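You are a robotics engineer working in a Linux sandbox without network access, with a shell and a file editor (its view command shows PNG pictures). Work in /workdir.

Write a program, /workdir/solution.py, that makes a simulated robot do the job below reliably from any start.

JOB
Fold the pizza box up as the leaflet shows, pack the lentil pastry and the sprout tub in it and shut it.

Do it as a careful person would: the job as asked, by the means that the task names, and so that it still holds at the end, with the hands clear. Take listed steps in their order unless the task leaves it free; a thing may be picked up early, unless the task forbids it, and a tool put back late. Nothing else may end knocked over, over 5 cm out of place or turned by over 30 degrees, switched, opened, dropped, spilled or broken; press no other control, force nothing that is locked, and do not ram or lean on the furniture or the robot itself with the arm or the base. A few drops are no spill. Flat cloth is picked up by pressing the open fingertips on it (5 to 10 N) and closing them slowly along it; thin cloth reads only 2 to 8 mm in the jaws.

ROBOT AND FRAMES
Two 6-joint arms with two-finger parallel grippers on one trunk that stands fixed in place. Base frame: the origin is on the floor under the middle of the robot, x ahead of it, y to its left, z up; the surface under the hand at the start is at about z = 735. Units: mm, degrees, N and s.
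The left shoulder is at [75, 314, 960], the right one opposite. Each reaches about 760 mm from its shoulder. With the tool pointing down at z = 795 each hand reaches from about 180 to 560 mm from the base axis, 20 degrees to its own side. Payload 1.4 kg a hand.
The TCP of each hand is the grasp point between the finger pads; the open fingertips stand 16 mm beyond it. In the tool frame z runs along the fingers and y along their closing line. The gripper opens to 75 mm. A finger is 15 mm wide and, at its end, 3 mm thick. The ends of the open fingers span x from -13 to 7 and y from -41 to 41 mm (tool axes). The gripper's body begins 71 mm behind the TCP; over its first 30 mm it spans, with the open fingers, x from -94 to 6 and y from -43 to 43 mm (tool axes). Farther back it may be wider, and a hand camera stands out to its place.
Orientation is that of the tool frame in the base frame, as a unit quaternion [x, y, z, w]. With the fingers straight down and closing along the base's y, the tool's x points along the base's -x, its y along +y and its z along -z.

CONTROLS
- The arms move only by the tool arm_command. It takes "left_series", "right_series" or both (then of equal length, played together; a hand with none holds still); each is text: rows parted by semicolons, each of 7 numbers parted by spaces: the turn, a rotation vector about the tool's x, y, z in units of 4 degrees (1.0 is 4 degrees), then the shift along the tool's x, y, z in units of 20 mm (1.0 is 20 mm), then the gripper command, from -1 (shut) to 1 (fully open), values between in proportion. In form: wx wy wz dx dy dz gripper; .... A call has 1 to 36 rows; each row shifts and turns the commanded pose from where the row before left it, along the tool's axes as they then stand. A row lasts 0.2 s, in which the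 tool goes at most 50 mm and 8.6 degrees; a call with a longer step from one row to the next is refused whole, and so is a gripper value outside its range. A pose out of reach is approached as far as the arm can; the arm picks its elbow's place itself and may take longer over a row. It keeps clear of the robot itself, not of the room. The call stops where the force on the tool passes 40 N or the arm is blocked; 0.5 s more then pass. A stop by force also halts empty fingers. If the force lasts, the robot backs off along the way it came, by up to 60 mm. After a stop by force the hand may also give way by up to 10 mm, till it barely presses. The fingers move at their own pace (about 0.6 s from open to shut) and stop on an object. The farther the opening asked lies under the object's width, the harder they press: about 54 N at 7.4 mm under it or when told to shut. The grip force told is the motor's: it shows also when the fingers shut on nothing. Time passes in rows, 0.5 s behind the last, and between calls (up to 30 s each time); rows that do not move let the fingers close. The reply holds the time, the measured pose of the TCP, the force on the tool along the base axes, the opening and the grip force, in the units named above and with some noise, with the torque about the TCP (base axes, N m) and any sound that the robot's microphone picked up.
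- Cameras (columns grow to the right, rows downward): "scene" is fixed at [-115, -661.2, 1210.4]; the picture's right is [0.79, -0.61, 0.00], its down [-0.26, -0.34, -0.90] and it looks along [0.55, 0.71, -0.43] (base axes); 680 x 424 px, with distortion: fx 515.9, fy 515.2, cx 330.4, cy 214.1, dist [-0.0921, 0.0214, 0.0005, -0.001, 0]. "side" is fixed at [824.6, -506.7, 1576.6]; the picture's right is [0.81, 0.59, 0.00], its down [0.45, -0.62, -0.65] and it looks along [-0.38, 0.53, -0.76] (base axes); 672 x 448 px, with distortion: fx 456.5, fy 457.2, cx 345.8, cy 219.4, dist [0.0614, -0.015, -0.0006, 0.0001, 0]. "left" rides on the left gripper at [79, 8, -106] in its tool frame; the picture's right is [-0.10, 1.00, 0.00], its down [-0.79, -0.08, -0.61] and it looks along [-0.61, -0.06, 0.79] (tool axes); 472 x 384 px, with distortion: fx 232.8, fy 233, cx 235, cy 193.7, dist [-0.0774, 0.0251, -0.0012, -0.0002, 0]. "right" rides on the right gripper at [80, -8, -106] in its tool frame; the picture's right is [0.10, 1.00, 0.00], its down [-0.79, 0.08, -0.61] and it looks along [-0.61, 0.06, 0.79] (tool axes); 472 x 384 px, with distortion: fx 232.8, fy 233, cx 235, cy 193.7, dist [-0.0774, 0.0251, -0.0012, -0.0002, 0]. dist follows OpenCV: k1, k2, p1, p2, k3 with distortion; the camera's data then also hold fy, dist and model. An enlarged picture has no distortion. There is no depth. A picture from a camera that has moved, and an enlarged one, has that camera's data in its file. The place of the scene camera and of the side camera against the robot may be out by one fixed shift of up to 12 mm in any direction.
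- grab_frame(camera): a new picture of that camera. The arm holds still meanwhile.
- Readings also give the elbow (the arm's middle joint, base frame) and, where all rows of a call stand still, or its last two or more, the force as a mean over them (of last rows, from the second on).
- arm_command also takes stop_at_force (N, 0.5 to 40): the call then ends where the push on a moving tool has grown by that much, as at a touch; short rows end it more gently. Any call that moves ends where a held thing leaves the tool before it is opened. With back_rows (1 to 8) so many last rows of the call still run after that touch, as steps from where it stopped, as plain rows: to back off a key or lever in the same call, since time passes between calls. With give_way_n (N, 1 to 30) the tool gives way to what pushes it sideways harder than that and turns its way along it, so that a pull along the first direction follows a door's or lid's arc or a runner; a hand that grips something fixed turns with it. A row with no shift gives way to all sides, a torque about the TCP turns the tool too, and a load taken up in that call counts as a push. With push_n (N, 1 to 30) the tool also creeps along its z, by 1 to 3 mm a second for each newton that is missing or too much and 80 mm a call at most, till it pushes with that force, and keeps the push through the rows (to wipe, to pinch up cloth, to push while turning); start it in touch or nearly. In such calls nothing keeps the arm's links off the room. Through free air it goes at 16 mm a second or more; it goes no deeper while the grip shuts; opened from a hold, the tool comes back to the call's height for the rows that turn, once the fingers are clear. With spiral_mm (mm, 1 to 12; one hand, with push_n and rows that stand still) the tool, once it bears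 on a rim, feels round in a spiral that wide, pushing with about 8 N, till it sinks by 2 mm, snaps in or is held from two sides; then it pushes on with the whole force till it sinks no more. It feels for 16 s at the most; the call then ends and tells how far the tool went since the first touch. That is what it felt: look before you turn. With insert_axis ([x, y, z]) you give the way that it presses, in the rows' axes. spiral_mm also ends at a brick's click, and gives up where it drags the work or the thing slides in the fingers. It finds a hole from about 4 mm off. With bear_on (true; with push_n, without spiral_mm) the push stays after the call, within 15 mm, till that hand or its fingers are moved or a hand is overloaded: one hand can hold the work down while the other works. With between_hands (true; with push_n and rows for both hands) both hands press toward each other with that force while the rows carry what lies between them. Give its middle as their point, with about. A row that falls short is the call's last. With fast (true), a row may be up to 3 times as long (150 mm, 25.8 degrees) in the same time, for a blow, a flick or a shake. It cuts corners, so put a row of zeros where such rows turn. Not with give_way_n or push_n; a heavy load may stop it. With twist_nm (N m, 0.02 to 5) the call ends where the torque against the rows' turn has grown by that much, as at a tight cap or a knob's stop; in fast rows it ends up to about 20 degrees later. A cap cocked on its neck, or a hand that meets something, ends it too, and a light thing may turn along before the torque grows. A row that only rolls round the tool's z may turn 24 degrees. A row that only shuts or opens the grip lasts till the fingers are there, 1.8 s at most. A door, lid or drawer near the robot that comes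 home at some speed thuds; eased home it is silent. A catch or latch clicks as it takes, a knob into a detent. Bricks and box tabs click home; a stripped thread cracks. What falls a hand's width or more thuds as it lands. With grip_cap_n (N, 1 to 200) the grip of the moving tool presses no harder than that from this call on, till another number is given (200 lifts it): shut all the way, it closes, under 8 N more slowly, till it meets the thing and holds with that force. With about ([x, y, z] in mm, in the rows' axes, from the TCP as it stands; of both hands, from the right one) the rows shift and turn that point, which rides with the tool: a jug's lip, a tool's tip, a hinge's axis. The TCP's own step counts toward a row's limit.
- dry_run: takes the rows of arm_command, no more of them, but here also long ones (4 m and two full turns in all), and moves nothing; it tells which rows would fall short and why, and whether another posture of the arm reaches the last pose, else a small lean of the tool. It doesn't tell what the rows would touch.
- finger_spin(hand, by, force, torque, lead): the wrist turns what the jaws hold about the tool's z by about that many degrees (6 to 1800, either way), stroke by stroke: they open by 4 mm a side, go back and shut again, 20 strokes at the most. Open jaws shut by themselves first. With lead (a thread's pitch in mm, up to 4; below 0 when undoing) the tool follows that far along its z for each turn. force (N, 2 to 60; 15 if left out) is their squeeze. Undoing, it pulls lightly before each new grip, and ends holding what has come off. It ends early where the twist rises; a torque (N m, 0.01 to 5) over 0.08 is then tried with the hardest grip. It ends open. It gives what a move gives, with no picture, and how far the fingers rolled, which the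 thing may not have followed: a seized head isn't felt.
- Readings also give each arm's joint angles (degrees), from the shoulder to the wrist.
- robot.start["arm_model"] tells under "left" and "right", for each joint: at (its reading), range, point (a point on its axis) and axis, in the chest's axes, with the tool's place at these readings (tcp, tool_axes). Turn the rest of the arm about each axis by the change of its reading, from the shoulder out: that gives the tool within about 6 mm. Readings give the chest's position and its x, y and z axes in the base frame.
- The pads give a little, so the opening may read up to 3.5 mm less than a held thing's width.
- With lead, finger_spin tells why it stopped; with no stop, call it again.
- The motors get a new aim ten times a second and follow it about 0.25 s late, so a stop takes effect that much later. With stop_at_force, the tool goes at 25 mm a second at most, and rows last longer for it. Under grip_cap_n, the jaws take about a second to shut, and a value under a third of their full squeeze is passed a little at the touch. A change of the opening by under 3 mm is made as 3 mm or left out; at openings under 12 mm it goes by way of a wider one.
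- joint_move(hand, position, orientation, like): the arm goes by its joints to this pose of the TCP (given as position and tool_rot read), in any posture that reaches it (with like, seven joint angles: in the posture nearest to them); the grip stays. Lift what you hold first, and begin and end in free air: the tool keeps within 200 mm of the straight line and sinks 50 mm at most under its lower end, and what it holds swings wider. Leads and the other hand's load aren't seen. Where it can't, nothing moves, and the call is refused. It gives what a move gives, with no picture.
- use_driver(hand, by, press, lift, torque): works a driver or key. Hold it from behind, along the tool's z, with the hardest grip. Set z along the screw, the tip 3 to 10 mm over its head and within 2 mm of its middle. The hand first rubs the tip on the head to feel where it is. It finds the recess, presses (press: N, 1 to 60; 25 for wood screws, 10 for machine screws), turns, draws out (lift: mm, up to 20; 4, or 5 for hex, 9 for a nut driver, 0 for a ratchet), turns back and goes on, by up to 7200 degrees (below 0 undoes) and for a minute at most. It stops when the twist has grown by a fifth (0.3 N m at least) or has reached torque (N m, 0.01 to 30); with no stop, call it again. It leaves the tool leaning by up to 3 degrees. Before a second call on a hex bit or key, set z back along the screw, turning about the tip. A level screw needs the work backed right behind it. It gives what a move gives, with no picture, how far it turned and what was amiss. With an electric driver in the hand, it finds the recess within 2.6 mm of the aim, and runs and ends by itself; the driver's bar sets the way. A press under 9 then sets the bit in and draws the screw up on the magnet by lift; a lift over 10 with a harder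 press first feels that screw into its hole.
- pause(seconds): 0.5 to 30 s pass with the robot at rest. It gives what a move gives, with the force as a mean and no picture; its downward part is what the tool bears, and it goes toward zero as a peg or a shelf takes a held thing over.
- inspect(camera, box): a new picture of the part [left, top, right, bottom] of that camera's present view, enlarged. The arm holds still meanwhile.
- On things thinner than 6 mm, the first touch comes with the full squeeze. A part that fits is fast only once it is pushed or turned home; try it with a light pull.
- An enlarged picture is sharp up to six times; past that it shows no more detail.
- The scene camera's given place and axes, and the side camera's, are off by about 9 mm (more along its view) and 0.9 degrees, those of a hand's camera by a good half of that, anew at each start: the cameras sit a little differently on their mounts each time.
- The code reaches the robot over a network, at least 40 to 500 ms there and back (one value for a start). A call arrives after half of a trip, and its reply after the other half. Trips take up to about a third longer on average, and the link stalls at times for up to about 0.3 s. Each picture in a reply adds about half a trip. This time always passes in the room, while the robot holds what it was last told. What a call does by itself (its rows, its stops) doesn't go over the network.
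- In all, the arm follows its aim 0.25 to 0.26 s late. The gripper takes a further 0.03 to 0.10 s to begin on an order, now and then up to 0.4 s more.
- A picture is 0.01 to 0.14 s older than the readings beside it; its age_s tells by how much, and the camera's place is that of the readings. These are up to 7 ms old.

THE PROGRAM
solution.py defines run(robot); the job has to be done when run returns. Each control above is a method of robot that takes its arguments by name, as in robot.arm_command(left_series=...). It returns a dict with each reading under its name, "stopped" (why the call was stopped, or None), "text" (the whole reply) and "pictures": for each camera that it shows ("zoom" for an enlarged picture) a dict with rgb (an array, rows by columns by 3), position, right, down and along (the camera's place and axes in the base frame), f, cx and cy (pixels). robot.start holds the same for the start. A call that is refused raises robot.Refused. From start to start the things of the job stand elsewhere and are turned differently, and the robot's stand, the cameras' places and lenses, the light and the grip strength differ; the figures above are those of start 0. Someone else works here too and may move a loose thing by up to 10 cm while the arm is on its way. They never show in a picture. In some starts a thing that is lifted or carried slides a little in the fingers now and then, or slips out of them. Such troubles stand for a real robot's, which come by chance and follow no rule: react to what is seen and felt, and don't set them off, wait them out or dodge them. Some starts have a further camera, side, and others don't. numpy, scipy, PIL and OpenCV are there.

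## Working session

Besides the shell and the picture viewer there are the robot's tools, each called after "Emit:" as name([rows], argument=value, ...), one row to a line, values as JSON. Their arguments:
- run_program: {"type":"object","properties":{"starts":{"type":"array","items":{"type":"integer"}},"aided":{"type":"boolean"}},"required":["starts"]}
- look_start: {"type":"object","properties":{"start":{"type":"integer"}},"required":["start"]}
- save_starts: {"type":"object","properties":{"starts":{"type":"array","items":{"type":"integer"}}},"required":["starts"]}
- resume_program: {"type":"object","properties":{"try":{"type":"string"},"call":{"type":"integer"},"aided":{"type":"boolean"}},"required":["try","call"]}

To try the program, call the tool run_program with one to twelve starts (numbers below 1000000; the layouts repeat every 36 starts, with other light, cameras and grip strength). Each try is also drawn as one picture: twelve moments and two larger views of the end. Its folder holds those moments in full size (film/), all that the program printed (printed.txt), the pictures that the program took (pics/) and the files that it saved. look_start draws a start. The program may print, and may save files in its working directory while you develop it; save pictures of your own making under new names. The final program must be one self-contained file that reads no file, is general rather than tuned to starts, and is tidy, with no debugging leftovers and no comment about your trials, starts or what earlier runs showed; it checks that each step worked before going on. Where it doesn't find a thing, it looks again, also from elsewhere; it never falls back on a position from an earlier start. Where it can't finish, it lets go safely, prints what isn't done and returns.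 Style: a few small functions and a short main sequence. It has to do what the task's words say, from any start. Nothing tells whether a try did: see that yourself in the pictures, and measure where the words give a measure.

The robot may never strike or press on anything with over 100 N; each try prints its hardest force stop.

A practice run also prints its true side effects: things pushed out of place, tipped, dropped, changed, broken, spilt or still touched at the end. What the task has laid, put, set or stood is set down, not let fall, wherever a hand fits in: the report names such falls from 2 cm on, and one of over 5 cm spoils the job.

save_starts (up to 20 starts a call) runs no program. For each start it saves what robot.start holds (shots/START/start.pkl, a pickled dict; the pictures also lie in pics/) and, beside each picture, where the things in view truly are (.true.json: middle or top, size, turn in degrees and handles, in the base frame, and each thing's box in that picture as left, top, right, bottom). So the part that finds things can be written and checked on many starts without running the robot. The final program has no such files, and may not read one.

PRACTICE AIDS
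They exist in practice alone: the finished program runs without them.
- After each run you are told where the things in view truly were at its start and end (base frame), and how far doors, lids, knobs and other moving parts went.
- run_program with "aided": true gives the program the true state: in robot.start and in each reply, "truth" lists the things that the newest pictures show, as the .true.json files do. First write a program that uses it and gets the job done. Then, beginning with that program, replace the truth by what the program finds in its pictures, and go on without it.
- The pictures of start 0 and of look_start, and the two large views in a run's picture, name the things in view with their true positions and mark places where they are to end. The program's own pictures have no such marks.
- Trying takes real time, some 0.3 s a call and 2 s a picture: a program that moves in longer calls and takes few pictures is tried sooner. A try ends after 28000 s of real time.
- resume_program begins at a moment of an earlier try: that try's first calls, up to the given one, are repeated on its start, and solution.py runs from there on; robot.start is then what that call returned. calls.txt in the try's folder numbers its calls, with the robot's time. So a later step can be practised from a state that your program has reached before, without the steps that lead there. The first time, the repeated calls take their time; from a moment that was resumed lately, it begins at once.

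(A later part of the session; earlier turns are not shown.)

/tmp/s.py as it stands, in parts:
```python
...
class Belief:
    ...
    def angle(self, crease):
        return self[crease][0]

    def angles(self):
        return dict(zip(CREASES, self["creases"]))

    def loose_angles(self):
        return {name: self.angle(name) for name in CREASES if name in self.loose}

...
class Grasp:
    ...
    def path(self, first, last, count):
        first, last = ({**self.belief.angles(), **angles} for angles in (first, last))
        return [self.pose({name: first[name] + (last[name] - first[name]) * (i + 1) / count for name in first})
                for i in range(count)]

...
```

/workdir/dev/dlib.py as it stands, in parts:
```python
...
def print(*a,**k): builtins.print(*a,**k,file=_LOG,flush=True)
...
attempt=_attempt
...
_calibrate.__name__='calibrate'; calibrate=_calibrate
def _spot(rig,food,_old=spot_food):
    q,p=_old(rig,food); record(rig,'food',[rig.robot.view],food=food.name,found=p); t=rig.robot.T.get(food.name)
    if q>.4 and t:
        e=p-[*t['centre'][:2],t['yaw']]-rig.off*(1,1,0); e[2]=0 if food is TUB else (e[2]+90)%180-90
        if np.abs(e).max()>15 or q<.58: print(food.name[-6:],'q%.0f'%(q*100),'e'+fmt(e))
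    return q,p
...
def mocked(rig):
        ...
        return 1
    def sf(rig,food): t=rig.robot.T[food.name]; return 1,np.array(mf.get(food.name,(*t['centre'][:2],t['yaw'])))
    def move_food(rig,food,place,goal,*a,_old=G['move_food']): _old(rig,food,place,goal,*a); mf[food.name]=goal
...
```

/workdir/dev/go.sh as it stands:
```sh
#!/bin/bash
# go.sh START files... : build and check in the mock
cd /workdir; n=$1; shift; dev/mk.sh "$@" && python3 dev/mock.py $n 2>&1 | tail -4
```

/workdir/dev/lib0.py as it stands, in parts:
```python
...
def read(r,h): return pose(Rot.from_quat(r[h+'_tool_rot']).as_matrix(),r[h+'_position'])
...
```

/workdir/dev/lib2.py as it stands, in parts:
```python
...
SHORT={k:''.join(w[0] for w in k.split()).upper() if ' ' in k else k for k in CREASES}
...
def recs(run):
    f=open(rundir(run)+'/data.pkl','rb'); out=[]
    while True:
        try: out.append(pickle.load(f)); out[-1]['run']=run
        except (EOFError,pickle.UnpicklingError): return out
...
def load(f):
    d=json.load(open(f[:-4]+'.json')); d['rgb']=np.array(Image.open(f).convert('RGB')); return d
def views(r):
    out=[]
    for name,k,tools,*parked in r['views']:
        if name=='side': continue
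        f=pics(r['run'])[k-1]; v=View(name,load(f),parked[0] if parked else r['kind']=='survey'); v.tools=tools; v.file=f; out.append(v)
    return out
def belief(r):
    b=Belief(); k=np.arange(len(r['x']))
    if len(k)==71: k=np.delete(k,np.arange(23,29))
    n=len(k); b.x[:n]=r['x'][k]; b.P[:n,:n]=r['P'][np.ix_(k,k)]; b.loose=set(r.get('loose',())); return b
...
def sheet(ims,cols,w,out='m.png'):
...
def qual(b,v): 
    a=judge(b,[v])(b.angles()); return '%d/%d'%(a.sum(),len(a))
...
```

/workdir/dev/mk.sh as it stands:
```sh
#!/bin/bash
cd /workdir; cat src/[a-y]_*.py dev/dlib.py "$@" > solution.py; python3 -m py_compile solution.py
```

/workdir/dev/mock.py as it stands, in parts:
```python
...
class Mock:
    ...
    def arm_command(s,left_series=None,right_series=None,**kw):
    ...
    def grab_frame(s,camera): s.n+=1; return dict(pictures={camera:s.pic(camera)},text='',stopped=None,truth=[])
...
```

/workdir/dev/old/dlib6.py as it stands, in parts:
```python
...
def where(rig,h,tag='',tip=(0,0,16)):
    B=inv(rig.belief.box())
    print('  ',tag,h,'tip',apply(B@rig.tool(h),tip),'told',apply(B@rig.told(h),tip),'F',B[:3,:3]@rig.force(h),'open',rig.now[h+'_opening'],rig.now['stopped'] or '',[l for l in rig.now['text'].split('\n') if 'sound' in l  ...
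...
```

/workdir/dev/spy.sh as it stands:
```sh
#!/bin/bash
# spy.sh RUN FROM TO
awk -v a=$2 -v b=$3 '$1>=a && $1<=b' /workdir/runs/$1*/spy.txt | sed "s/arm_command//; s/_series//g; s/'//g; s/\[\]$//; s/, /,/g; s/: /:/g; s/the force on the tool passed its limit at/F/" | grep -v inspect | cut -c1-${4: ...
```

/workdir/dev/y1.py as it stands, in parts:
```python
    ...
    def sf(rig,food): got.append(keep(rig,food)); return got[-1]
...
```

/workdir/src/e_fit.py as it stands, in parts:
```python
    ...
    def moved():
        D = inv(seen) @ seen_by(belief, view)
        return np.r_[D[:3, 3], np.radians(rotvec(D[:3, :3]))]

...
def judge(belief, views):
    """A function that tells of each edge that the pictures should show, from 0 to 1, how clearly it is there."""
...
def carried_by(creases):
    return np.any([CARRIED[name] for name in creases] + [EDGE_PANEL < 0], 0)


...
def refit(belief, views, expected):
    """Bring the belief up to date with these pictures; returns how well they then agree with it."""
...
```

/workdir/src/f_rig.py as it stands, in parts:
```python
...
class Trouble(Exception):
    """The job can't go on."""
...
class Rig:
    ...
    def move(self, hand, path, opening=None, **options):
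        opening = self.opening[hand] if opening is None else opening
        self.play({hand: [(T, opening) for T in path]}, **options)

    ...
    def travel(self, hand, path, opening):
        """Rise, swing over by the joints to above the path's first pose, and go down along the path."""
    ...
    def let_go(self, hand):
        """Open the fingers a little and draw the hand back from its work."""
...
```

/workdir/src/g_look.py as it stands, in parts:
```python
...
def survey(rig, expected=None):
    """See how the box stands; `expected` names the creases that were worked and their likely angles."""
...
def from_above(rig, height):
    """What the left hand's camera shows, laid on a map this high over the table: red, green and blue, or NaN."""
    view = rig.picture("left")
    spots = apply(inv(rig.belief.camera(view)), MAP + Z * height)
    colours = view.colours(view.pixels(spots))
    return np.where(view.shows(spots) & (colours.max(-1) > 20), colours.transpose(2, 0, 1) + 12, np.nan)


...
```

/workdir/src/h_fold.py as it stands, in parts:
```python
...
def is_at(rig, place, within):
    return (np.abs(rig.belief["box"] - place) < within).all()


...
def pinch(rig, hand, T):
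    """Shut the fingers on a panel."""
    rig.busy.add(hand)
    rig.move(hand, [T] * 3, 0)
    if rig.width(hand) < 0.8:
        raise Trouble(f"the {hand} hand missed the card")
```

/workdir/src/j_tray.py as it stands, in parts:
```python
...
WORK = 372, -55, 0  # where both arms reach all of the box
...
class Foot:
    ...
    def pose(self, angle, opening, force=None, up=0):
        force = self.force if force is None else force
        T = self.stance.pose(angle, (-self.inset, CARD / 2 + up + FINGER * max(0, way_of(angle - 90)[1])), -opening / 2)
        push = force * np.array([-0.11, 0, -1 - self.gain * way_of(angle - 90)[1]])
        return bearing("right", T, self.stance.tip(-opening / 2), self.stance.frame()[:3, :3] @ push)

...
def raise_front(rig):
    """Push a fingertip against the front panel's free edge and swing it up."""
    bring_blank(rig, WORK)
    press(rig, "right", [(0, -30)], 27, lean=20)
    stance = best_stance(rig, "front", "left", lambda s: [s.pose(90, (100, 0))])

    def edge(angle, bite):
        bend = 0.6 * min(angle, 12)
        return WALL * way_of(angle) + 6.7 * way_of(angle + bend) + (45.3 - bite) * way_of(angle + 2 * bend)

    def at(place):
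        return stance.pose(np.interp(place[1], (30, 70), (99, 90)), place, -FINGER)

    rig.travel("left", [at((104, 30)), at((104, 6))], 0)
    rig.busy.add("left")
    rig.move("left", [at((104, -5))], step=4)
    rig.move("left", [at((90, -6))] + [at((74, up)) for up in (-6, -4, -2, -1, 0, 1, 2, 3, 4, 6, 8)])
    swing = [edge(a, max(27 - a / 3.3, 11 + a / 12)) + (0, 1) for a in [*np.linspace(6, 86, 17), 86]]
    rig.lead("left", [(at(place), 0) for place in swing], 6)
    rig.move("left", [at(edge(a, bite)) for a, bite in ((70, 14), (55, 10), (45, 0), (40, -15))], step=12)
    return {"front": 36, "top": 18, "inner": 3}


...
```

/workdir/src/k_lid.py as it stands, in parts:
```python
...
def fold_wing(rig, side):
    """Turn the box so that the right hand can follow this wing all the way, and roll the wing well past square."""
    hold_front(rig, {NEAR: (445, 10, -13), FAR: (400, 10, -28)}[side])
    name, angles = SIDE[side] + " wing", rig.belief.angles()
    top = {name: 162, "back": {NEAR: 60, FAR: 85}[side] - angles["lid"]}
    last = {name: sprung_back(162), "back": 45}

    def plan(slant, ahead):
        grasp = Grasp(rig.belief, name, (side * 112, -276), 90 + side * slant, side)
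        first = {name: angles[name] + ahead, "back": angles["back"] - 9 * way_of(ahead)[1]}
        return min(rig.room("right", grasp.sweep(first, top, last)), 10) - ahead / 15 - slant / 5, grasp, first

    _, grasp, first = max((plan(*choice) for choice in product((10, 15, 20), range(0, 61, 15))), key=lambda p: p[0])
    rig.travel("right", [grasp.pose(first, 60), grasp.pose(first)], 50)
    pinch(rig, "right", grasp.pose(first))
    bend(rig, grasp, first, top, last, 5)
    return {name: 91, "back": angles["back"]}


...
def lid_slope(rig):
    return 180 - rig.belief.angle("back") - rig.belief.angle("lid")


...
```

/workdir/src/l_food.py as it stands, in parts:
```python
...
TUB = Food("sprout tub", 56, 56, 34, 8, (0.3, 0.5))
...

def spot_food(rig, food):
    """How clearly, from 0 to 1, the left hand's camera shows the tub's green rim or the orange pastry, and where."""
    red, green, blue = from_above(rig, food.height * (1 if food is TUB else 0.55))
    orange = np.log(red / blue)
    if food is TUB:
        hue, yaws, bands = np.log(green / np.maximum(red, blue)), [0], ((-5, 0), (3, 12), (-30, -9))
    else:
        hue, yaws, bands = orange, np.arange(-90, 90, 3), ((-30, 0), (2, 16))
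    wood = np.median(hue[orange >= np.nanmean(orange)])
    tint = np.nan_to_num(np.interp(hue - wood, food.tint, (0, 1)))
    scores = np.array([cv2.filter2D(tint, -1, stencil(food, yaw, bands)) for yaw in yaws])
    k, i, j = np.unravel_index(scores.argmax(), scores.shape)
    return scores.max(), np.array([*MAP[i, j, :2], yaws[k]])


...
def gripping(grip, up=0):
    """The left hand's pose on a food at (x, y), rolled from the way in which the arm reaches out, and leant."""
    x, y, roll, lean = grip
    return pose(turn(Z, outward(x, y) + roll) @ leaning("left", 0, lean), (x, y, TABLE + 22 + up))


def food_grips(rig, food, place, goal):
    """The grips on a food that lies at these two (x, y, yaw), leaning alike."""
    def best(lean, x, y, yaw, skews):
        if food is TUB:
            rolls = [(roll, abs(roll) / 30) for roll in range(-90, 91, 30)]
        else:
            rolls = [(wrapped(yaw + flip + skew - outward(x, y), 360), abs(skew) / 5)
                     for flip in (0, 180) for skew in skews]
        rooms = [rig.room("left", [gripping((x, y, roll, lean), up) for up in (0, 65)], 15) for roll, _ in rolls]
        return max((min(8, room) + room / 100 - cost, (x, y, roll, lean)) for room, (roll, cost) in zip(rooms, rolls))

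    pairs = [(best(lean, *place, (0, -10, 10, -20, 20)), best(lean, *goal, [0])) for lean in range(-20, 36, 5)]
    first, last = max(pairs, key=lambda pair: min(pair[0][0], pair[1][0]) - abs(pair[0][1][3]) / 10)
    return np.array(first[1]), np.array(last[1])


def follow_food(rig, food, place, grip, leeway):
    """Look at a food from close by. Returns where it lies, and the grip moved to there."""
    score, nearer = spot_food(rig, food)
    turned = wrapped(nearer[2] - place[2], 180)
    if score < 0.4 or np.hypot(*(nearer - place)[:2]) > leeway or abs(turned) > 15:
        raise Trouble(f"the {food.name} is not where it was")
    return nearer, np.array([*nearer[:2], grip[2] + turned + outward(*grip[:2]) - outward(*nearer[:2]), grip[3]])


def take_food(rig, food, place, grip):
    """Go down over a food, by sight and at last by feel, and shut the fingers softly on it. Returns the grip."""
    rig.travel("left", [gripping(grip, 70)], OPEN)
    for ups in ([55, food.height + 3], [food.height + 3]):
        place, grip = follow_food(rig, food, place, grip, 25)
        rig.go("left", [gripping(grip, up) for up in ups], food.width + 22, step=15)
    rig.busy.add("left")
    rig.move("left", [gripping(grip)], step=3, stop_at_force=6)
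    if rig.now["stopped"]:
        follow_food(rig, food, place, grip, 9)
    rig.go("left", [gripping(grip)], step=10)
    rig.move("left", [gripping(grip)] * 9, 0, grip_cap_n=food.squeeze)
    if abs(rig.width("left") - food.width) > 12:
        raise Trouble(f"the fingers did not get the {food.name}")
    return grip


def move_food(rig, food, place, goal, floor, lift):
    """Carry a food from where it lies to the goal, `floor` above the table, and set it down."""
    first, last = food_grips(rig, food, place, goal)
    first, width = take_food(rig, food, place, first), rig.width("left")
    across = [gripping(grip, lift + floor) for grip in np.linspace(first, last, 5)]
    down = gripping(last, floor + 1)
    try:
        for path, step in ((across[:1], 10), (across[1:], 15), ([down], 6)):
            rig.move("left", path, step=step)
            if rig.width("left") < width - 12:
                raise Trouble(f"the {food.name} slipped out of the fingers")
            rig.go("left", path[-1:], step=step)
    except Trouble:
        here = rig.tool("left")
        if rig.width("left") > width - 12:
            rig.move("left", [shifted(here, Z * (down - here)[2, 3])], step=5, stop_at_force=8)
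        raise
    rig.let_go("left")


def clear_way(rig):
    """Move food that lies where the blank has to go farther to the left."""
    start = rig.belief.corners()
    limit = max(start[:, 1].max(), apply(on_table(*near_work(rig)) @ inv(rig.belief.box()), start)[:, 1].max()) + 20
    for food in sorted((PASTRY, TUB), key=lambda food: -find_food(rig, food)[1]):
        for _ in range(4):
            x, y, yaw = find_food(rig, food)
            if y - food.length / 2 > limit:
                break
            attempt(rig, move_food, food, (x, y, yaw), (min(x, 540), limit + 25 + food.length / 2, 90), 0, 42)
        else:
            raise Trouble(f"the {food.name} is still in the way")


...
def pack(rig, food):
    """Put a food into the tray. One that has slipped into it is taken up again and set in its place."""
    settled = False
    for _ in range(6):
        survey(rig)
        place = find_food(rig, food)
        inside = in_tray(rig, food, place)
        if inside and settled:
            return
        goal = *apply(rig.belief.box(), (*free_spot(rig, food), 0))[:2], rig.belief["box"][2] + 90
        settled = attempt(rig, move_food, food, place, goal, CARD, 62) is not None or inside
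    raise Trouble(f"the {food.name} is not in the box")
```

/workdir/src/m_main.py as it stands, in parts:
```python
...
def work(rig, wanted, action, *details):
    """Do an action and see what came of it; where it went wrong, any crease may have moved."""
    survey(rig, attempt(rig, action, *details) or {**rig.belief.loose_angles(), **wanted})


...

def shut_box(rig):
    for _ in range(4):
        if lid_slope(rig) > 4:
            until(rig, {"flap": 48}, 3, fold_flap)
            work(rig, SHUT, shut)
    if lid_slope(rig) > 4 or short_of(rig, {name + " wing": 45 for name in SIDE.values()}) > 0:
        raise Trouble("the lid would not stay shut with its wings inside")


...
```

```bash
cd /workdir && cat > dev/y7.py <<'EOF'
import sys; sys.path.insert(0,'/workdir/dev')
from lib2 import *
R=[r for r in recs('085_start2006') if r['kind']=='survey' and r['tag'].startswith('fold_wing -1')]
for r in R[1:3]:
    print(r['call'],{SHORT[k]:round(v) for k,v in r['expected'].items()})
    for nw in (0,43,86):
        b=belief(r); V=views(r); e=dict(r['expected']); e['near wing']=nw
        q=refit(b,V,e); print(nw,'q%.2f'%q,{SHORT[k]:round(b.angle(k)) for k in ('back','lid','flap','near wing','far wing')},[qual(b,v) for v in V])
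        ag=judge(b,V); ch=carried_by(['near wing'])
        print('   ',[(a,round((ag({**b.angles(),'near wing':a},ch)-.5).sum())) for a in range(0,110,10)])
EOF
python3 dev/y7.py
```

```text
549 {'back': 35, 'lid': 7, 'NW': 86}
0 q0.78 {'back': 25, 'lid': 7, 'flap': -1, 'NW': -1, 'FW': 0} ['189/224', '154/187', '176/290']
    [(0, 6), (10, 7), (20, -16), (30, -24), (40, -26), (50, -26), (60, -26), (70, -24), (80, -31), (90, -39), (100, -36)]
43 q0.78 {'back': 25, 'lid': 7, 'flap': -1, 'NW': 3, 'FW': 0} ['186/222', '157/190', '177/288']
    [(0, 6), (10, 7), (20, -17), (30, -24), (40, -26), (50, -26), (60, -27), (70, -24), (80, -31), (90, -39), (100, -36)]
86 q0.75 {'back': 25, 'lid': 7, 'flap': -1, 'NW': 78, 'FW': 0} ['189/253', '154/187', '155/257']
    [(0, 7), (10, 7), (20, -17), (30, -24), (40, -26), (50, -26), (60, -26), (70, -24), (80, -31), (90, -39), (100, -36)]
568 {'back': 25, 'lid': 7, 'NW': 86}
0 q0.77 {'back': 25, 'lid': 7, 'flap': -1, 'NW': 0, 'FW': 0} ['181/210', '179/225', '180/306']
    [(0, 4), (10, 6), (20, -17), (30, -25), (40, -26), (50, -27), (60, -26), (70, -21), (80, -30), (90, -37), (100, -36)]
43 q0.77 {'back': 25, 'lid': 7, 'flap': -1, 'NW': 2, 'FW': 0} ['181/210', '179/225', '176/301']
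    [(0, 4), (10, 6), (20, -17), (30, -25), (40, -26), (50, -27), (60, -26), (70, -21), (80, -30), (90, -37), (100, -36)]
86 q0.75 {'back': 25, 'lid': 7, 'flap': -1, 'NW': 79, 'FW': 0} ['183/239', '179/225', '158/274']
    [(0, 4), (10, 6), (20, -17), (30, -25), (40, -26), (50, -27), (60, -26), (70, -21), (80, -31), (90, -37), (100, -36)]
```

```bash
cd /workdir && cat > dev/y8.py <<'EOF'
import glob,re,os,collections
W=collections.defaultdict(list)
for d in sorted(glob.glob('/workdir/runs/08[125]*')):
    L=open(d+'/spy.txt').read().split('\n')
    for i,l in enumerate(L):
        p=l.split()
        if len(p)>2 and ' pause ' in l and p[1] in('fold_wing','raise_lid','fold_flap'):
            w=lambda s: re.findall(r'\], ([\d.]+)\)',s)
            W[p[1]].append((float(w(L[i-2])[-1]),float(w(L[i-1])[-1]),float(w(L[i+1])[-1])))
import numpy as np
for k,v in W.items(): v=np.array(v); print(k,len(v),v.min(0),np.median(v,0),v.max(0))
EOF
python3 dev/y8.py; cat > dev/y7.py <<'EOF'
import sys; sys.path.insert(0,'/workdir/dev')
from lib2 import *
for d in sorted(glob.glob('/workdir/runs/085*')):
  run=os.path.basename(d); A=[r for r in recs(run) if r['kind']=='survey']
  for r in A:
    for w in ('near wing','far wing'):
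      if r['tag'].startswith('fold_wing') and w in r['expected']:
        b=belief(r); V=views(r); q=refit(b,V,r['expected'])
        ag=judge(b,V); ch=carried_by([w])
        print(run[9:],SHORT[w],round(b.angle(w)),round((ag(b.angles(),ch)-.5).sum()),[round((ag({**b.angles(),w:a},ch)-.5).sum()) for a in range(0,110,10)])
EOF
python3 dev/y7.py
```

```text
raise_lid 29 [1.9 1.9 1.9] [2. 2. 2.] [2.3 2.3 2.1]
fold_wing 57 [1.8 1.8 1.8] [2. 2. 2.] [36.1  2.7  2.3]
fold_flap 29 [1.9 1.9 1.9] [2. 2. 2.] [2.3 2.3 2.3]
1752 NW 90 16 [-18, -19, -22, -26, -22, -17, -17, -10, -6, 16, -5]
1752 FW 90 13 [-21, -20, -24, -20, -23, -25, -24, -26, -7, 12, -11]
1937 NW 91 5 [-24, -26, -26, -25, -16, -25, -22, -9, -17, 3, -7]
1937 FW 91 14 [-26, -28, -30, -30, -27, -29, -25, -24, -17, 10, -6]
2006 NW 78 -13 [7, 7, -17, -24, -26, -26, -26, -24, -31, -39, -36]
2006 NW 79 -12 [4, 6, -17, -25, -26, -27, -26, -21, -31, -37, -36]
2006 NW 79 -12 [5, 5, -17, -26, -26, -26, -26, -23, -24, -38, -36]
2006 FW 91 15 [-24, -27, -27, -27, -11, -3, -3, -1, -10, 12, 0]
2043 NW 90 10 [-28, -29, -28, -18, -3, -6, -5, -9, -16, 9, -9]
2043 FW 91 27 [-35, -34, -37, -27, -27, -25, -33, -33, -28, 25, -5]
2080 NW 90 24 [-23, -20, -15, -15, -18, -19, -13, -7, -5, 23, 1]
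2080 FW 90 16 [-35, -36, -34, -31, -23, -23, -22, -28, -8, 16, -9]
2117 NW 91 11 [-24, -20, -19, -19, -13, -14, -11, 0, -8, 11, -14]
2117 FW 90 17 [-31, -37, -40, -30, -27, -35, -35, -26, -10, 18, -11]
2154 NW 90 19 [-15, -27, -33, -30, -24, -20, -12, 7, 1, 19, -9]
2154 FW 90 23 [-17, -15, -20, -24, -37, -37, -35, -32, -17, 23, -12]
2193 NW 90 14 [-24, -24, -24, -21, -16, -17, -17, -8, -10, 14, -8]
2193 FW 90 21 [-33, -38, -37, -32, -25, -24, -26, -28, -13, 22, -11]
2230 NW 90 3 [-27, -27, -25, -24, -15, -11, -14, -2, -13, 2, -10]
2230 FW 91 7 [-19, -20, -21, -20, -20, -19, -19, -11, -12, 7, -10]
2267 NW 89 1 [-22, -23, -25, -16, -14, -15, -11, -7, -23, 2, -17]
2267 FW 91 15 [-18, -22, -26, -22, -24, -26, -25, -25, -13, 16, -11]
```

```bash
cd /workdir && grep -l "slipped out" runs/*/log.txt | head -20; grep -h "fall\|fell\|drop" runs/0[678]*/printed.txt | sort | uniq -c | head; grep -n "36.1)\]" runs/08[125]*/spy.txt | grep "fold_wing.*right_series" | head -3; dev/spy.sh 085_start2117 618 640 200
```

```text
runs/077_start579/log.txt
runs/082_start1752/log.txt
runs/085_start2230/spy.txt:613:613 fold_wing -1 arm_command {'right_series': 3} 1045.9 [('r', [307.2, -200.9, 873.6], [1.5, -0.3, 1.0], 36.1)] []
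618 move_food pastry  {left:1} 1001.2 [(l,[315.2,238.7,826.6],[-1.0,-0.9,0.9],74.6)] 
619 move_food pastry grab_frame {camera:left} None [] 
620 move_food pastry  {left:4} 1003.2 [(l,[316.0,237.9,786.9],[-0.7,0.5,2.0],65.4)] 
621 move_food pastry  {left:1} 1004.0 [(l,[315.0,236.7,788.3],[0.4,0.0,-2.6],65.4)] 
622 move_food pastry grab_frame {camera:left} None [] 
623 move_food pastry  {left:1} 1005.3 [(l,[315.1,234.6,788.7],[2.9,0.2,-0.4],65.4)] 
624 move_food pastry  {left:11,stop_at_force:6} 1008.1 [(l,[316.2,233.5,757.2],[-0.1,0.3,-0.8],65.4)] 
625 move_food pastry  {left:1} 1008.9 [(l,[316.2,233.4,757.1],[0.6,-0.1,0.2],65.4)] 
626 move_food pastry  {left:9,grip_cap_n:4} 1012.9 [(l,[316.1,233.2,757.1],[-0.8,0.0,-0.2],37.8)] 
627 move_food pastry  {left:7} 1015.4 [(l,[314.9,233.3,821.2],[0.6,-0.1,-1.8],36.0)] 
628 move_food pastry  {left:1} 1016.2 [(l,[314.9,233.3,821.3],[1.0,0.5,-1.6],36.0)] 
629 move_food pastry  {left:20} 1020.8 [(l,[337.3,-61.4,825.4],[-4.2,6.7,0.3],36.0)] 
630 move_food pastry  {left:1} 1021.6 [(l,[337.5,-61.7,825.7],[-2.4,3.7,-0.5],36.0)] 
631 move_food pastry  {left:11} 1024.4 [(l,[336.9,-62.5,766.7],[-2.8,2.6,4.1],36.0)] 
632 move_food pastry  {left:1} 1025.2 [(l,[336.9,-62.5,766.8],[-1.1,2.4,4.8],36.0)] 
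633 move_food pastry  {left:1} 1026.1 [(l,[337.2,-62.6,763.2],[-1.6,0.9,5.1],36.0)] 
634 move_food pastry  {left:6,grip_cap_n:200} 1027.9 [(l,[336.8,-62.1,817.7],[0.4,-0.1,-1.9],56.2)] 
635 move_food pastry  {left:5} 1029.5 [(l,[334.3,-57.0,969.4],[1.0,-1.3,0.2],56.2)] 
636 move_food pastry  {left:24} 1034.9 [(l,[352.8,179.4,1041.6],[1.0,1.4,0.4],75.0)] 
637 move_food pastry  {left:1} 1035.7 [(l,[352.8,179.4,1047.6],[-2.5,-1.2,-0.4],75.0)] 
```

```bash
cd /workdir && grep -n -B3 -A6 "slipped out" runs/077_start579/log.txt | cut -c1-150; ls runs/077_start579; cat runs/077_start579/printed.txt | tail -5 | cut -c1-400; grep -n "pinch(" src/*.py; cat dev/y1.py; cat src/d_vision.py | head -60
```

```text
1-cal 89 off [0,-0,0] 
2-edge 240.0
3-  # 47 stopped in row 1 (left hand): the held thing left the tool; the commanded pose is now the measured one
4:move_food: the lentil pastry slipped out of the fingers
5-drag q97 [371,-54,2]
6-cal 88 off [0,-0,0] 
7-raise_wall -1 q96 [371,-55,2] near:4
8-  # 138 stopped in row 4 (right hand): F 40 N; the commanded pose is now the measured one
9-raise_wall: the right hand met too much resistance
10-raise_wall -1 q97 [376,-56,2] near:4
calls.txt
data.pkl
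film
film.png
log.txt
pics
printed.txt
s1.pkl
s2.pkl
s3.pkl
s4.pkl
s5.pkl
s6.pkl
s7.pkl
saved.txt
solution.py
spy.txt
src/h_fold.py:129:def pinch(rig, hand, T):
src/j_tray.py:123:    pinch(rig, hand, held)
src/j_tray.py:175:    pinch(rig, "left", at(*first))
src/k_lid.py:43:        pinch(rig, "right", rig.told("right"))
src/k_lid.py:70:    pinch(rig, "right", grasp.pose(first))
src/k_lid.py:80:    pinch(rig, "right", grasp.pose({}))

def _follow(rig,food,place,grip,lee,_old=follow_food):
    global spot_food
    keep=spot_food; got=[]
    def sf(rig,food): got.append(keep(rig,food)); return got[-1]
    spot_food=sf
    try: return _old(rig,food,place,grip,lee)
    finally:
        spot_food=keep; q,p=got[-1]; d=p-place; d[2]=wrapped(d[2],180); w=way_of(p[2])[:2] if food is PASTRY else np.array([1,0])
        print('  F',food.name[-3:],'h%.0f'%(rig.tool('left')[2,3]-TABLE),'q%.0f'%(q*100),fmt([d[:2]@w,d[1]*w[0]-d[0]*w[1],d[2]]),'roll',fmt(grip[2:]))
follow_food=_follow
def run(robot):
    rig=begin(robot); rng=np.random.default_rng(int(abs(robot.start['left_position'][0])*10))
    find_box(rig); calibrate(rig); rig.edge=table_edge(rig); attempt(rig,clear_way)
    for k in range(3):
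        for food in (PASTRY,TUB):
            p=find_food(rig,food); goal=(p[0]+rng.uniform(-10,10),p[1]+rng.uniform(0,15),p[2]+rng.uniform(-40,40))
            attempt(rig,move_food,food,p,goal,0,42)
    print('DONE')


# ---------------------------------------------------------------- pictures

class View:
    """One picture with its camera's data."""

    def __init__(self, name, picture, parked=False):
        self.name, self.parked = name, parked
        errors = ["slack", "park"] if parked else ["slack", "joints", "base", "mount"]
        self.parts = ["box"] + ([f"{name} {error}" for error in errors] if name in HANDS else [name])
        self.rgb = cv2.GaussianBlur(picture["rgb"].astype(np.float32), (0, 0), 0.7)
        self.size = np.array(self.rgb.shape[1::-1])
        axes = np.column_stack([picture[k] for k in ("right", "down", "along")])
        self.pose = pose(Rotation.from_matrix(axes).as_matrix(), picture["position"])
        self.focal = np.array([picture["f"], picture.get("fy", picture["f"])])
        self.centre = np.array([picture["cx"], picture["cy"]])
        self.dist = np.array(picture.get("dist", np.zeros(5)), float)

    def pixels(self, points):
        """Where points, given in the camera's frame, fall in the picture."""
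        n = points[..., :2] / np.maximum(points[..., 2:], 1e-3)
        x, y = n[..., :1], n[..., 1:]
        r2 = np.minimum(x * x + y * y, 3.0)
        k1, k2, p1, p2, k3 = self.dist
        skew = np.concatenate([2 * p1 * x * y + p2 * (r2 + 2 * x * x), p1 * (r2 + 2 * y * y) + 2 * p2 * x * y], -1)
        return (n * (1 + k1 * r2 + k2 * r2 ** 2 + k3 * r2 ** 3) + skew) * self.focal + self.centre

    def shows(self, points, border=3):
        uv = self.pixels(points)
        return (points[..., 2] > 15) & (uv >= border).all(-1) & (uv < self.size - border).all(-1)

    def colours(self, uv):
        if not uv.size:
            return np.zeros((*uv.shape[:-1], 3))
        return cv2.remap(self.rgb, uv.astype(np.float32), None, cv2.INTER_LINEAR, borderMode=cv2.BORDER_REPLICATE)


def outline_samples(step=6.0):
    """Points along the outlines of all panels: panel, place, outward way, and whether the card is cut there."""
    outlines = [np.float32(panel[3]) for panel in PANELS.values()]
    found = []
    for k, outline in enumerate(outlines):
        for a, b in zip(outline, np.roll(outline, -1, 0)):
            out = np.sign(cv2.contourArea(outline, True)) * unit(b - a)[::-1] * (1, -1)
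            count = int(np.linalg.norm(b - a) / step)
            for p in (a + (b - a) * (i + 0.5) / count for i in range(count)):
                cut = all(cv2.pointPolygonTest(other, tuple(p + out), False) < 0 for other in outlines)
                found.append((k, *p, CARD / 2, *out, 0, cut))
    found = np.array(found)
    return found[:, 0].astype(int), found[:, 1:4], found[:, 4:7], found[:, 7] > 0


def half_planes(outline):
    """Rows (a, b, c) with a x + b y + c >= 0 all over the inside of a flat outline."""
    hull = np.pad(cv2.convexHull(np.float32(outline))[:, 0], ((0, 0), (0, 1)), constant_values=1)
    return np.resize(np.cross(hull, np.roll(hull, -1, 0)), (10, 3))


def lineage(name):
```

```bash
cd /workdir && cat > solution.py <<'EOF'
def run(robot):
    def show(r): print([(t['name'],t['centre'],{k:v for k,v in t.items() if k not in('name','centre','box','size')}) for t in r.get('truth',[]) if 'pastry' in t['name']])
    show(robot.grab_frame(camera='left'))
    import numpy as np
    from scipy.spatial.transform import Rotation
    R=Rotation.from_quat(robot.start['left_tool_rot']).as_matrix()
    d=R.T@np.array([0,0,.5])
    robot.arm_command(left_series=';'.join(['0 0 0 %f %f %f -1'%tuple(d)]*6))
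    show(robot.grab_frame(camera='left'))
    show(robot.grab_frame(camera='scene'))
    r=robot.arm_command(left_series='0 0 0 0 0 0 1;0 0 0 0 0 0 1',grip_cap_n=200); print(r['text'][-200:])
    show(robot.grab_frame(camera='left'))
EOF
```

```text
(no output)
```

Emit:
resume_program(try="085_start2117", call=628, aided=true)

```text
start 2117: the program ran to its end; ended at 1020 s after 6 calls; force stops 0; side effects: lentil pie was dropped, not set down; lentil pastry was let fall 10 cm into its place; picture: runs/089_start2117/film.png
truly, at the start (base frame, mm): pizza box middle [430.0, -190.0, 736.0], turned -178.0 degrees; lentil pastry middle [318.0, 91.0, 749.0], turned -117.0 degrees; pizza box inside top [430.0, -192.0, 738.0], turned -178.0 degrees; sprout tub middle [461.0, 95.0, 752.0], turned -81.0 degrees; pizza box right lid wing middle [337.0, -423.0, 736.0], turned to 0.0 degrees (shut 90.0, open 0.0); pizza box right back ear middle [323.0, -309.0, 736.0], turned to 0.0 degrees (shut 90.0, open 0.0); pizza box lid flap middle [442.0, -522.0, 736.0], turned to 0.0 degrees (shut 90.0, open 0.0); pizza box lid middle [438.0, -416.0, 736.0], turned to 0.0 degrees (shut 90.0, open 0.0); pizza box back wall middle [434.0, -306.0, 736.0], turned to -0.0 degrees (shut 90.0, open 0.0); pizza box right side middle [319.0, -194.0, 736.0], turned to 0.0 degrees (shut 90.0, open 0.0); pizza box left lid wing middle [539.0, -415.0, 736.0], turned to 0.0 degrees (shut 90.0, open 0.0)
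truly, at the end (base frame, mm): pizza box middle [376.0, -54.0, 736.0], turned -180.0 degrees; lentil pastry middle [316.0, 246.0, 749.0], turned -91.0 degrees; pizza box inside top [376.0, -56.0, 738.0], turned -180.0 degrees; sprout tub middle [462.0, 212.0, 752.0], turned -67.0 degrees; pizza box lid flap middle [377.0, -320.0, 887.0], turned to 62.5 degrees (shut 90.0, open 0.0); pizza box right lid wing middle [295.0, -246.0, 834.0], turned to 91.1 degrees (shut 90.0, open 0.0); pizza box lid middle [377.0, -254.0, 817.0], turned to -0.3 degrees (shut 90.0, open 0.0); pizza box left lid wing middle [459.0, -245.0, 834.0], turned to 90.5 degrees (shut 90.0, open 0.0); pizza box wall top middle [376.0, 35.0, 785.0], turned to 86.5 degrees (shut 90.0, open 0.0); pizza box front wall middle [376.0, 38.0, 761.0], turned to 89.4 degrees (shut 90.0, open 0.0); pizza box inner wall middle [376.0, 31.0, 761.0], turned to 92.6 degrees (shut 90.0, open 0.0); pizza box back wall middle [377.0, -165.0, 751.0], turned to 36.6 degrees (shut 90.0, open 0.0); pizza box right back ear middle [317.0, -143.0, 761.0], turned to 89.5 degrees (shut 90.0, open 0.0); pizza box left back ear middle [436.0, -142.0, 761.0], turned to 89.7 degrees (shut 90.0, open 0.0); pizza box right side middle [290.0, -54.0, 761.0], turned to 89.1 degrees (shut 90.0, open 0.0); pizza box left side middle [463.0, -54.0, 761.0], turned to 89.8 degrees (shut 90.0, open 0.0)
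truly, parts that move: pizza box right lid wing turns from 90 (shut) to 0 (open) degrees: 0 at the start, 0 to 91.1 on the way, 91.1 at the end; pizza box right back ear turns from 90 (shut) to 0 (open) degrees: 0 at the start, 0 to 89.5 on the way, 89.5 at the end; pizza box lid flap turns from 90 (shut) to 0 (open) degrees: 0 at the start, 0 to 62.5 on the way, 62.5 at the end; pizza box lid turns from 90 (shut) to 0 (open) degrees: 0 at the start, -0.3 to 0 on the way, -0.3 at the end; pizza box back wall turns from 90 (shut) to 0 (open) degrees: -0 at the start, -0 to 36.6 on the way, 36.6 at the end; pizza box right side turns from 90 (shut) to 0 (open) degrees: 0 at the start, 0 to 89.1 on the way, 89.1 at the end; pizza box left lid wing turns from 90 (shut) to 0 (open) degrees: 0 at the start, 0 to 90.5 on the way, 90.5 at the end; pizza box wall top turns from 90 (shut) to 0 (open) degrees: 86.5 at the start, 86.5 to 86.5 on the way, 86.5 at the end
[('lentil pastry', [316.0, 237.0, 805.0], {'yaw': -93.0, 'tilt': 26, 'foot_top_z': [765.0, 844.0]})]
[('lentil pastry', [316.0, 238.0, 863.0], {'yaw': -93.0, 'tilt': 26, 'foot_top_z': [824.0, 903.0]})]
[('lentil pastry', [316.0, 238.0, 863.0], {'yaw': -93.0, 'tilt': 26, 'foot_top_z': [824.0, 903.0]})]
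]
right_elbow: [136.2, -329.9, 1217.1]
left joints allow a turn about the tool's z of: [40.0, -200.0]
chest position: [0.1, -0.1, 960.0]
chest axes: [[1.0, 0.0, 0.0], [0.0, 1.0, 0.0], [0.0, 0.0, 1.0]]
[('lentil pastry', [316.0, 246.0, 749.0], {'yaw': -91.0, 'tilt': 0, 'foot_top_z': [735.0, 764.0]})]
```

```bash
cd /workdir && ls runs/089_start2117/pics; python3 - <<'EOF'
import sys,glob; sys.path.insert(0,'/workdir/dev')
from lib2 import *
F=sorted(glob.glob('/workdir/runs/089_start2117/pics/*.png'))
sheet([load(f)['rgb'] for f in F[-4:]],2,560)
EOF
```

```text
689_left.json
689_left.png
691_left.json
691_left.png
692_scene.json
692_scene.png
694_left.json
694_left.png
```

View /workdir/dev/m.png

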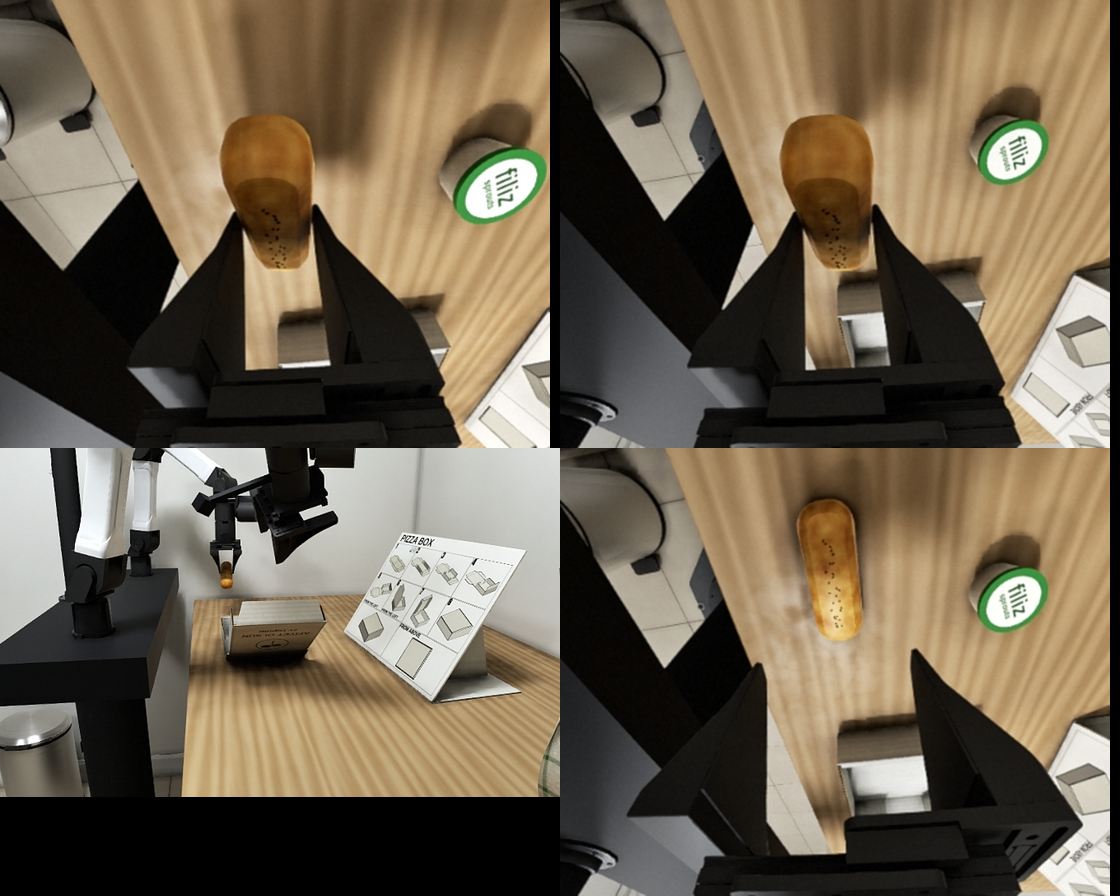

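```bash
cd /workdir && grep -h "left the tool" runs/0[78]*/spy.txt | awk '{print $2}' | sort | uniq -c; sed -n 112,128p src/j_tray.py; sed -n 168,180p src/j_tray.py; rm -rf dev/old/src_c12; cp -r src dev/old/src_c12
python3 - <<'EOF'
import re
def sub(f,a,b):
    s=open(f).read(); assert s.count(a)==1,(f,a,s.count(a)); open(f,'w').write(s.replace(a,b))
L='/workdir/src/l_food.py'
sub(L,'''def spot_food(rig, food):
    """How clearly, from 0 to 1, the left hand's camera shows the tub's green rim or the orange pastry, and where."""
    red, green, blue = from_above(rig, food.height * (1 if food is TUB else 0.55))
''','''def spot_food(rig, food, up=0):
    """How clearly, from 0 to 1, the left hand's camera shows the tub's green rim or the orange pastry, and where."""
    red, green, blue = from_above(rig, up + food.height * (1 if food is TUB else 0.55))
''')
sub(L,'''    return scores.max(), np.array([*MAP[i, j, :2], yaws[k]])
''','''    near = np.linalg.norm(MAP - MAP[i, j], axis=-1) < 40
    x, y, _ = np.average(MAP[near], 0, np.maximum(scores[k, near] - 0.7 * scores.max(), 1e-9))
    return scores.max(), np.array([x, y, yaws[k]])
''')
sub(L,'def food_grips(rig, food, place, goal):','def food_grips(rig, food, place, goal, lift):')
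sub(L,'for up in (0, 65)], 15) for roll, _ in rolls]','for up in (0, lift)], 15) for roll, _ in rolls]')
sub(L,'''def follow_food(rig, food, place, grip, leeway):
    """Look at a food from close by. Returns where it lies, and the grip moved to there."""
    score, nearer = spot_food(rig, food)
''','''def follow_food(rig, food, place, grip, leeway, up=0):
    """Look from close by at a food that is this far up. Returns where it is, and the grip moved to there."""
    score, nearer = spot_food(rig, food, up)
''')
sub(L,'''"""Go down over a food, by sight and at last by feel, and shut the fingers softly on it. Returns the grip."""''',
'''"""Go down over a food, by sight and by feel, and shut the fingers softly on it. Returns its place and the grip."""''')
sub(L,'''        raise Trouble(f"the fingers did not get the {food.name}")
    return grip
''','''        raise Trouble(f"the fingers did not get the {food.name}")
    return place, grip
''')
s=open(L).read()
a=s.index('def move_food'); b=s.index('def clear_way')
s=s[:a]+'''def move_food(rig, food, place, goal, floor, lift):
    """Carry a food to the goal, `floor` above the table, and set it down. One that slides in the fingers is put back."""
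    first, last = food_grips(rig, food, place, goal, lift)
    place, first = take_food(rig, food, place, first)
    width = rig.width("left")

    def holding():
        return rig.width("left") > width - 12 and "left the tool" not in rig.now["text"]

    def carry(path, step):
        rig.move("left", path, step=step)
        if not holding():
            raise Trouble(f"the {food.name} slipped out of the fingers")
        rig.go("left", path[-1:], step=step)

    across = [gripping(grip, lift) for grip in np.linspace(first, last, 5)]
    try:
        carry(across[:1], 10)
        follow_food(rig, food, place, first, 12, lift)
        carry(across[1:], 15)
    except Trouble:
        if holding():
            carry([across[0], gripping(first, 1)], 6)
        raise
    carry([gripping(last, floor + 1)], 6)
    rig.let_go("left")


'''+s[b:]
open(L,'w').write(s)
sub(L,'''        settled = attempt(rig, move_food, food, place, goal, CARD, 62) is not None or inside
''','''        settled = attempt(rig, move_food, food, place, goal, CARD, WALL + 14 + food.length / 4) is not None or inside
''')
M='/workdir/src/m_main.py'
sub(M,'''    """Do an action and see what came of it; where it went wrong, any crease may have moved."""
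    survey(rig, attempt(rig, action, *details) or {**rig.belief.loose_angles(), **wanted})
''','''    """Do an action and see what came of it; where it went wrong, any crease may have moved, or none."""
    halfway = {name: (rig.belief.angle(name) + angle) / 2 for name, angle in wanted.items()}
    survey(rig, attempt(rig, action, *details) or {**rig.belief.loose_angles(), **halfway})
''')
sub(M,'''def shut_box(rig):
    for _ in range(4):
        if lid_slope(rig) > 4:
''','''def shut_box(rig):
    for _ in range(4):
        if lid_slope(rig) > 4:
            if not is_at(rig, WORK, (30, 40, 8)):
                work(rig, {}, hold_front, WORK)
''')
K='/workdir/src/k_lid.py'
sub(K,'rig.travel("right", [grasp.pose(first, 60), grasp.pose(first)], 50)','rig.travel("right", [grasp.pose(first, 60), grasp.pose(first)], OPEN)')
H='/workdir/src/h_fold.py'
sub(H,'rig.move(hand, [T] * 3, 0)','rig.move(hand, [T] * 7, 0)')
sub(H,'''    rig.busy.add("left")
    rig.move("left", [T, T], 0)
    if not 6''','''    pinch(rig, "left", T)
    if not 6''')
D='/workdir/dev/dlib.py'
sub(D,'''def _spot(rig,food,_old=spot_food):
    q,p=_old(rig,food);''','''def _spot(rig,food,up=0,_old=spot_food):
    q,p=_old(rig,food,up);''')
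sub(D,"def sf(rig,food): t=","def sf(rig,food,up=0): t=")
Y='/workdir/dev/y1.py'
s=open(Y).read().replace('grip,lee,_old','grip,lee,up=0,_old').replace('def sf(rig,food): got.append(keep(rig,food))','def sf(rig,food,up=0): got.append(keep(rig,food,up))').replace('_old(rig,food,place,grip,lee)','_old(rig,food,place,grip,lee,up)').replace("print('  F',","if lee<20: print('  F',lee,").replace('goal,0,42)','goal,0,WALL+14+food.length/4)')
open(Y,'w').write(s)
EOF
awk 'length>120{print FILENAME": "FNR}' src/*.py
```

```text
      8 move_food
     10 raise_wall
      1 roll_front
    def merit(choice):
        stance, first = choice
        room = rig.room(hand, [stance.holding(a, radius) for a in (first, 60, 105, top)])
        return min(8, room) - abs(abs(stance.lean) - 90) / 20 - (first - angle) / 10

    stances = [Stance(rig.belief, name, hand, facing, side * 115.7, -side * end * lean)
               for facing in (1, -1) for lean in (60, 75, 90, 105)]
    stance, first = max(product(stances, angle + np.arange(0, 31, 10)), key=merit)
    astride, held = stance.pose(first, radius * way_of(angle)), stance.holding(first, radius)
    rig.travel(hand, [shifted(astride, Z * 40), astride], 36)
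    rig.play({hand: [(astride, 20), (between(astride, held, 0.5), 8)]})
    pinch(rig, hand, held)
    rig.move(hand, [stance.holding(a, radius) for a in np.linspace(first, top, 16)])
    rig.robot.pause(seconds=5)
    rig.move(hand, [stance.holding(a, radius) for a in np.linspace(top, sprung_back(top), 8)])
    rig.let_go(hand)
    return {name: EAR_REST[end]}
    stance = Stance(rig.belief, "front", "left", lean=25)

    def at(front, top, radius=5):
        return stance.pose(front + top, WALL * way_of(front) + radius * way_of(front + top))

    first, bent, last = (front, top + inner), (20, 104), (45, sprung_back(104))
    rig.travel("left", [at(*first, radius) for radius in (75, 40, 5)], 30)
    pinch(rig, "left", at(*first))
    rig.lead("left", [(at(*key), 0) for key in [*np.linspace(first, bent, 15), bent]], 4)
    rig.robot.pause(seconds=4)
    rig.move("left", [at(*key) for key in np.linspace(bent, last, 8)])
    rig.play({"left": [(at(*last), 20), (at(*last), 34), (at(*last, 75), 34)]})
    rig.busy.remove("left")
src/l_food.py: 104
```

```bash
cd /workdir && grep -h "left the tool" runs/0[78]*/spy.txt | grep move_food | cut -c1-150; python3 - <<'EOF'
L='/workdir/src/l_food.py'
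s=open(L).read()
a=s.index('def move_food'); b=s.index('def clear_way')
s=s[:a]+'''def carry(rig, food, path, step):
    """Go along a path and make sure that the food stays in the fingers."""
    for lead, poses in ((rig.move, path), (rig.go, path[-1:])):
        lead("left", poses, step=step)
        if rig.width("left") < food.width - 18 or "left the tool" in rig.now["text"]:
            raise Trouble(f"the {food.name} slipped out of the fingers")


def move_food(rig, food, place, goal, floor, lift):
    """Set a food down at the goal, `floor` above the table. One that slides in the fingers is put back instead."""
    first, last = food_grips(rig, food, place, goal, lift)
    place, first = take_food(rig, food, place, first)
    across = [gripping(grip, lift) for grip in np.linspace(first, last, 5)]
    carry(rig, food, across[:1], 10)
    try:
        follow_food(rig, food, place, first, 12, lift)
        carry(rig, food, across[1:], 15)
    except Trouble:
        carry(rig, food, across[:1], 15)
        carry(rig, food, [gripping(first, 1)], 6)
        raise
    carry(rig, food, [gripping(last, floor + 1)], 6)
    rig.let_go("left")


'''+s[b:]
s=s.replace('''"""Go down over a food, by sight and by feel, and shut the fingers softly on it. Returns its place and the grip."""''','''"""Go down over a food by sight and feel, and shut the fingers softly on it. Returns its place and the grip."""''')
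open(L,'w').write(s)
EOF
awk 'length>120{print FILENAME": "FNR}' src/*.py; dev/go.sh 3; dev/mk.sh dev/y1.py
```

```text
47 move_food pastry arm_command {'left_series': 22} 61.9 [('l', [317.1, 244.6, 802.8], [1.8, -0.2, -0.7], 18.9)] ['stopped in row 1 (left hand): the h
78 move_food pastry arm_command {'left_series': 5} 126.9 [('l', [320.2, 120.5, 780.0], [-1.6, 0.6, 0.0], 18.8)] ['stopped in row 3 (left hand): the he
87 move_food pastry arm_command {'left_series': 5} 142.6 [('l', [323.5, 122.3, 778.2], [-0.5, 2.2, -0.6], 22.4)] ['stopped in row 3 (left hand): the h
102 move_food pastry arm_command {'left_series': 9, 'grip_cap_n': 4} 174.0 [('l', [326.4, 123.4, 761.8], [1.1, -1.4, -0.1], 24.1)] ['stopped in row 4 
147 move_food pastry arm_command {'left_series': 5} 243.0 [('l', [314.9, 109.4, 781.8], [-1.3, 0.9, 0.5], 21.6)] ['stopped in row 3 (left hand): the h
155 move_food pastry arm_command {'left_series': 9, 'grip_cap_n': 4} 257.3 [('l', [314.1, 106.7, 765.2], [0.3, -1.0, -0.2], 21.3)] ['stopped in row 9 
164 move_food pastry arm_command {'left_series': 5} 273.1 [('l', [312.7, 106.3, 785.1], [-0.5, 0.5, 0.6], 18.2)] ['stopped in row 4 (left hand): the h
172 move_food pastry arm_command {'left_series': 9, 'grip_cap_n': 4} 292.8 [('l', [325.0, 120.8, 761.1], [-1.3, 0.7, 4.2], 16.5)] ['stopped in row 7 (
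mock ok 700 calls 1199 s {'let_go/l': 6, 'raise_lid/r': 1}
```

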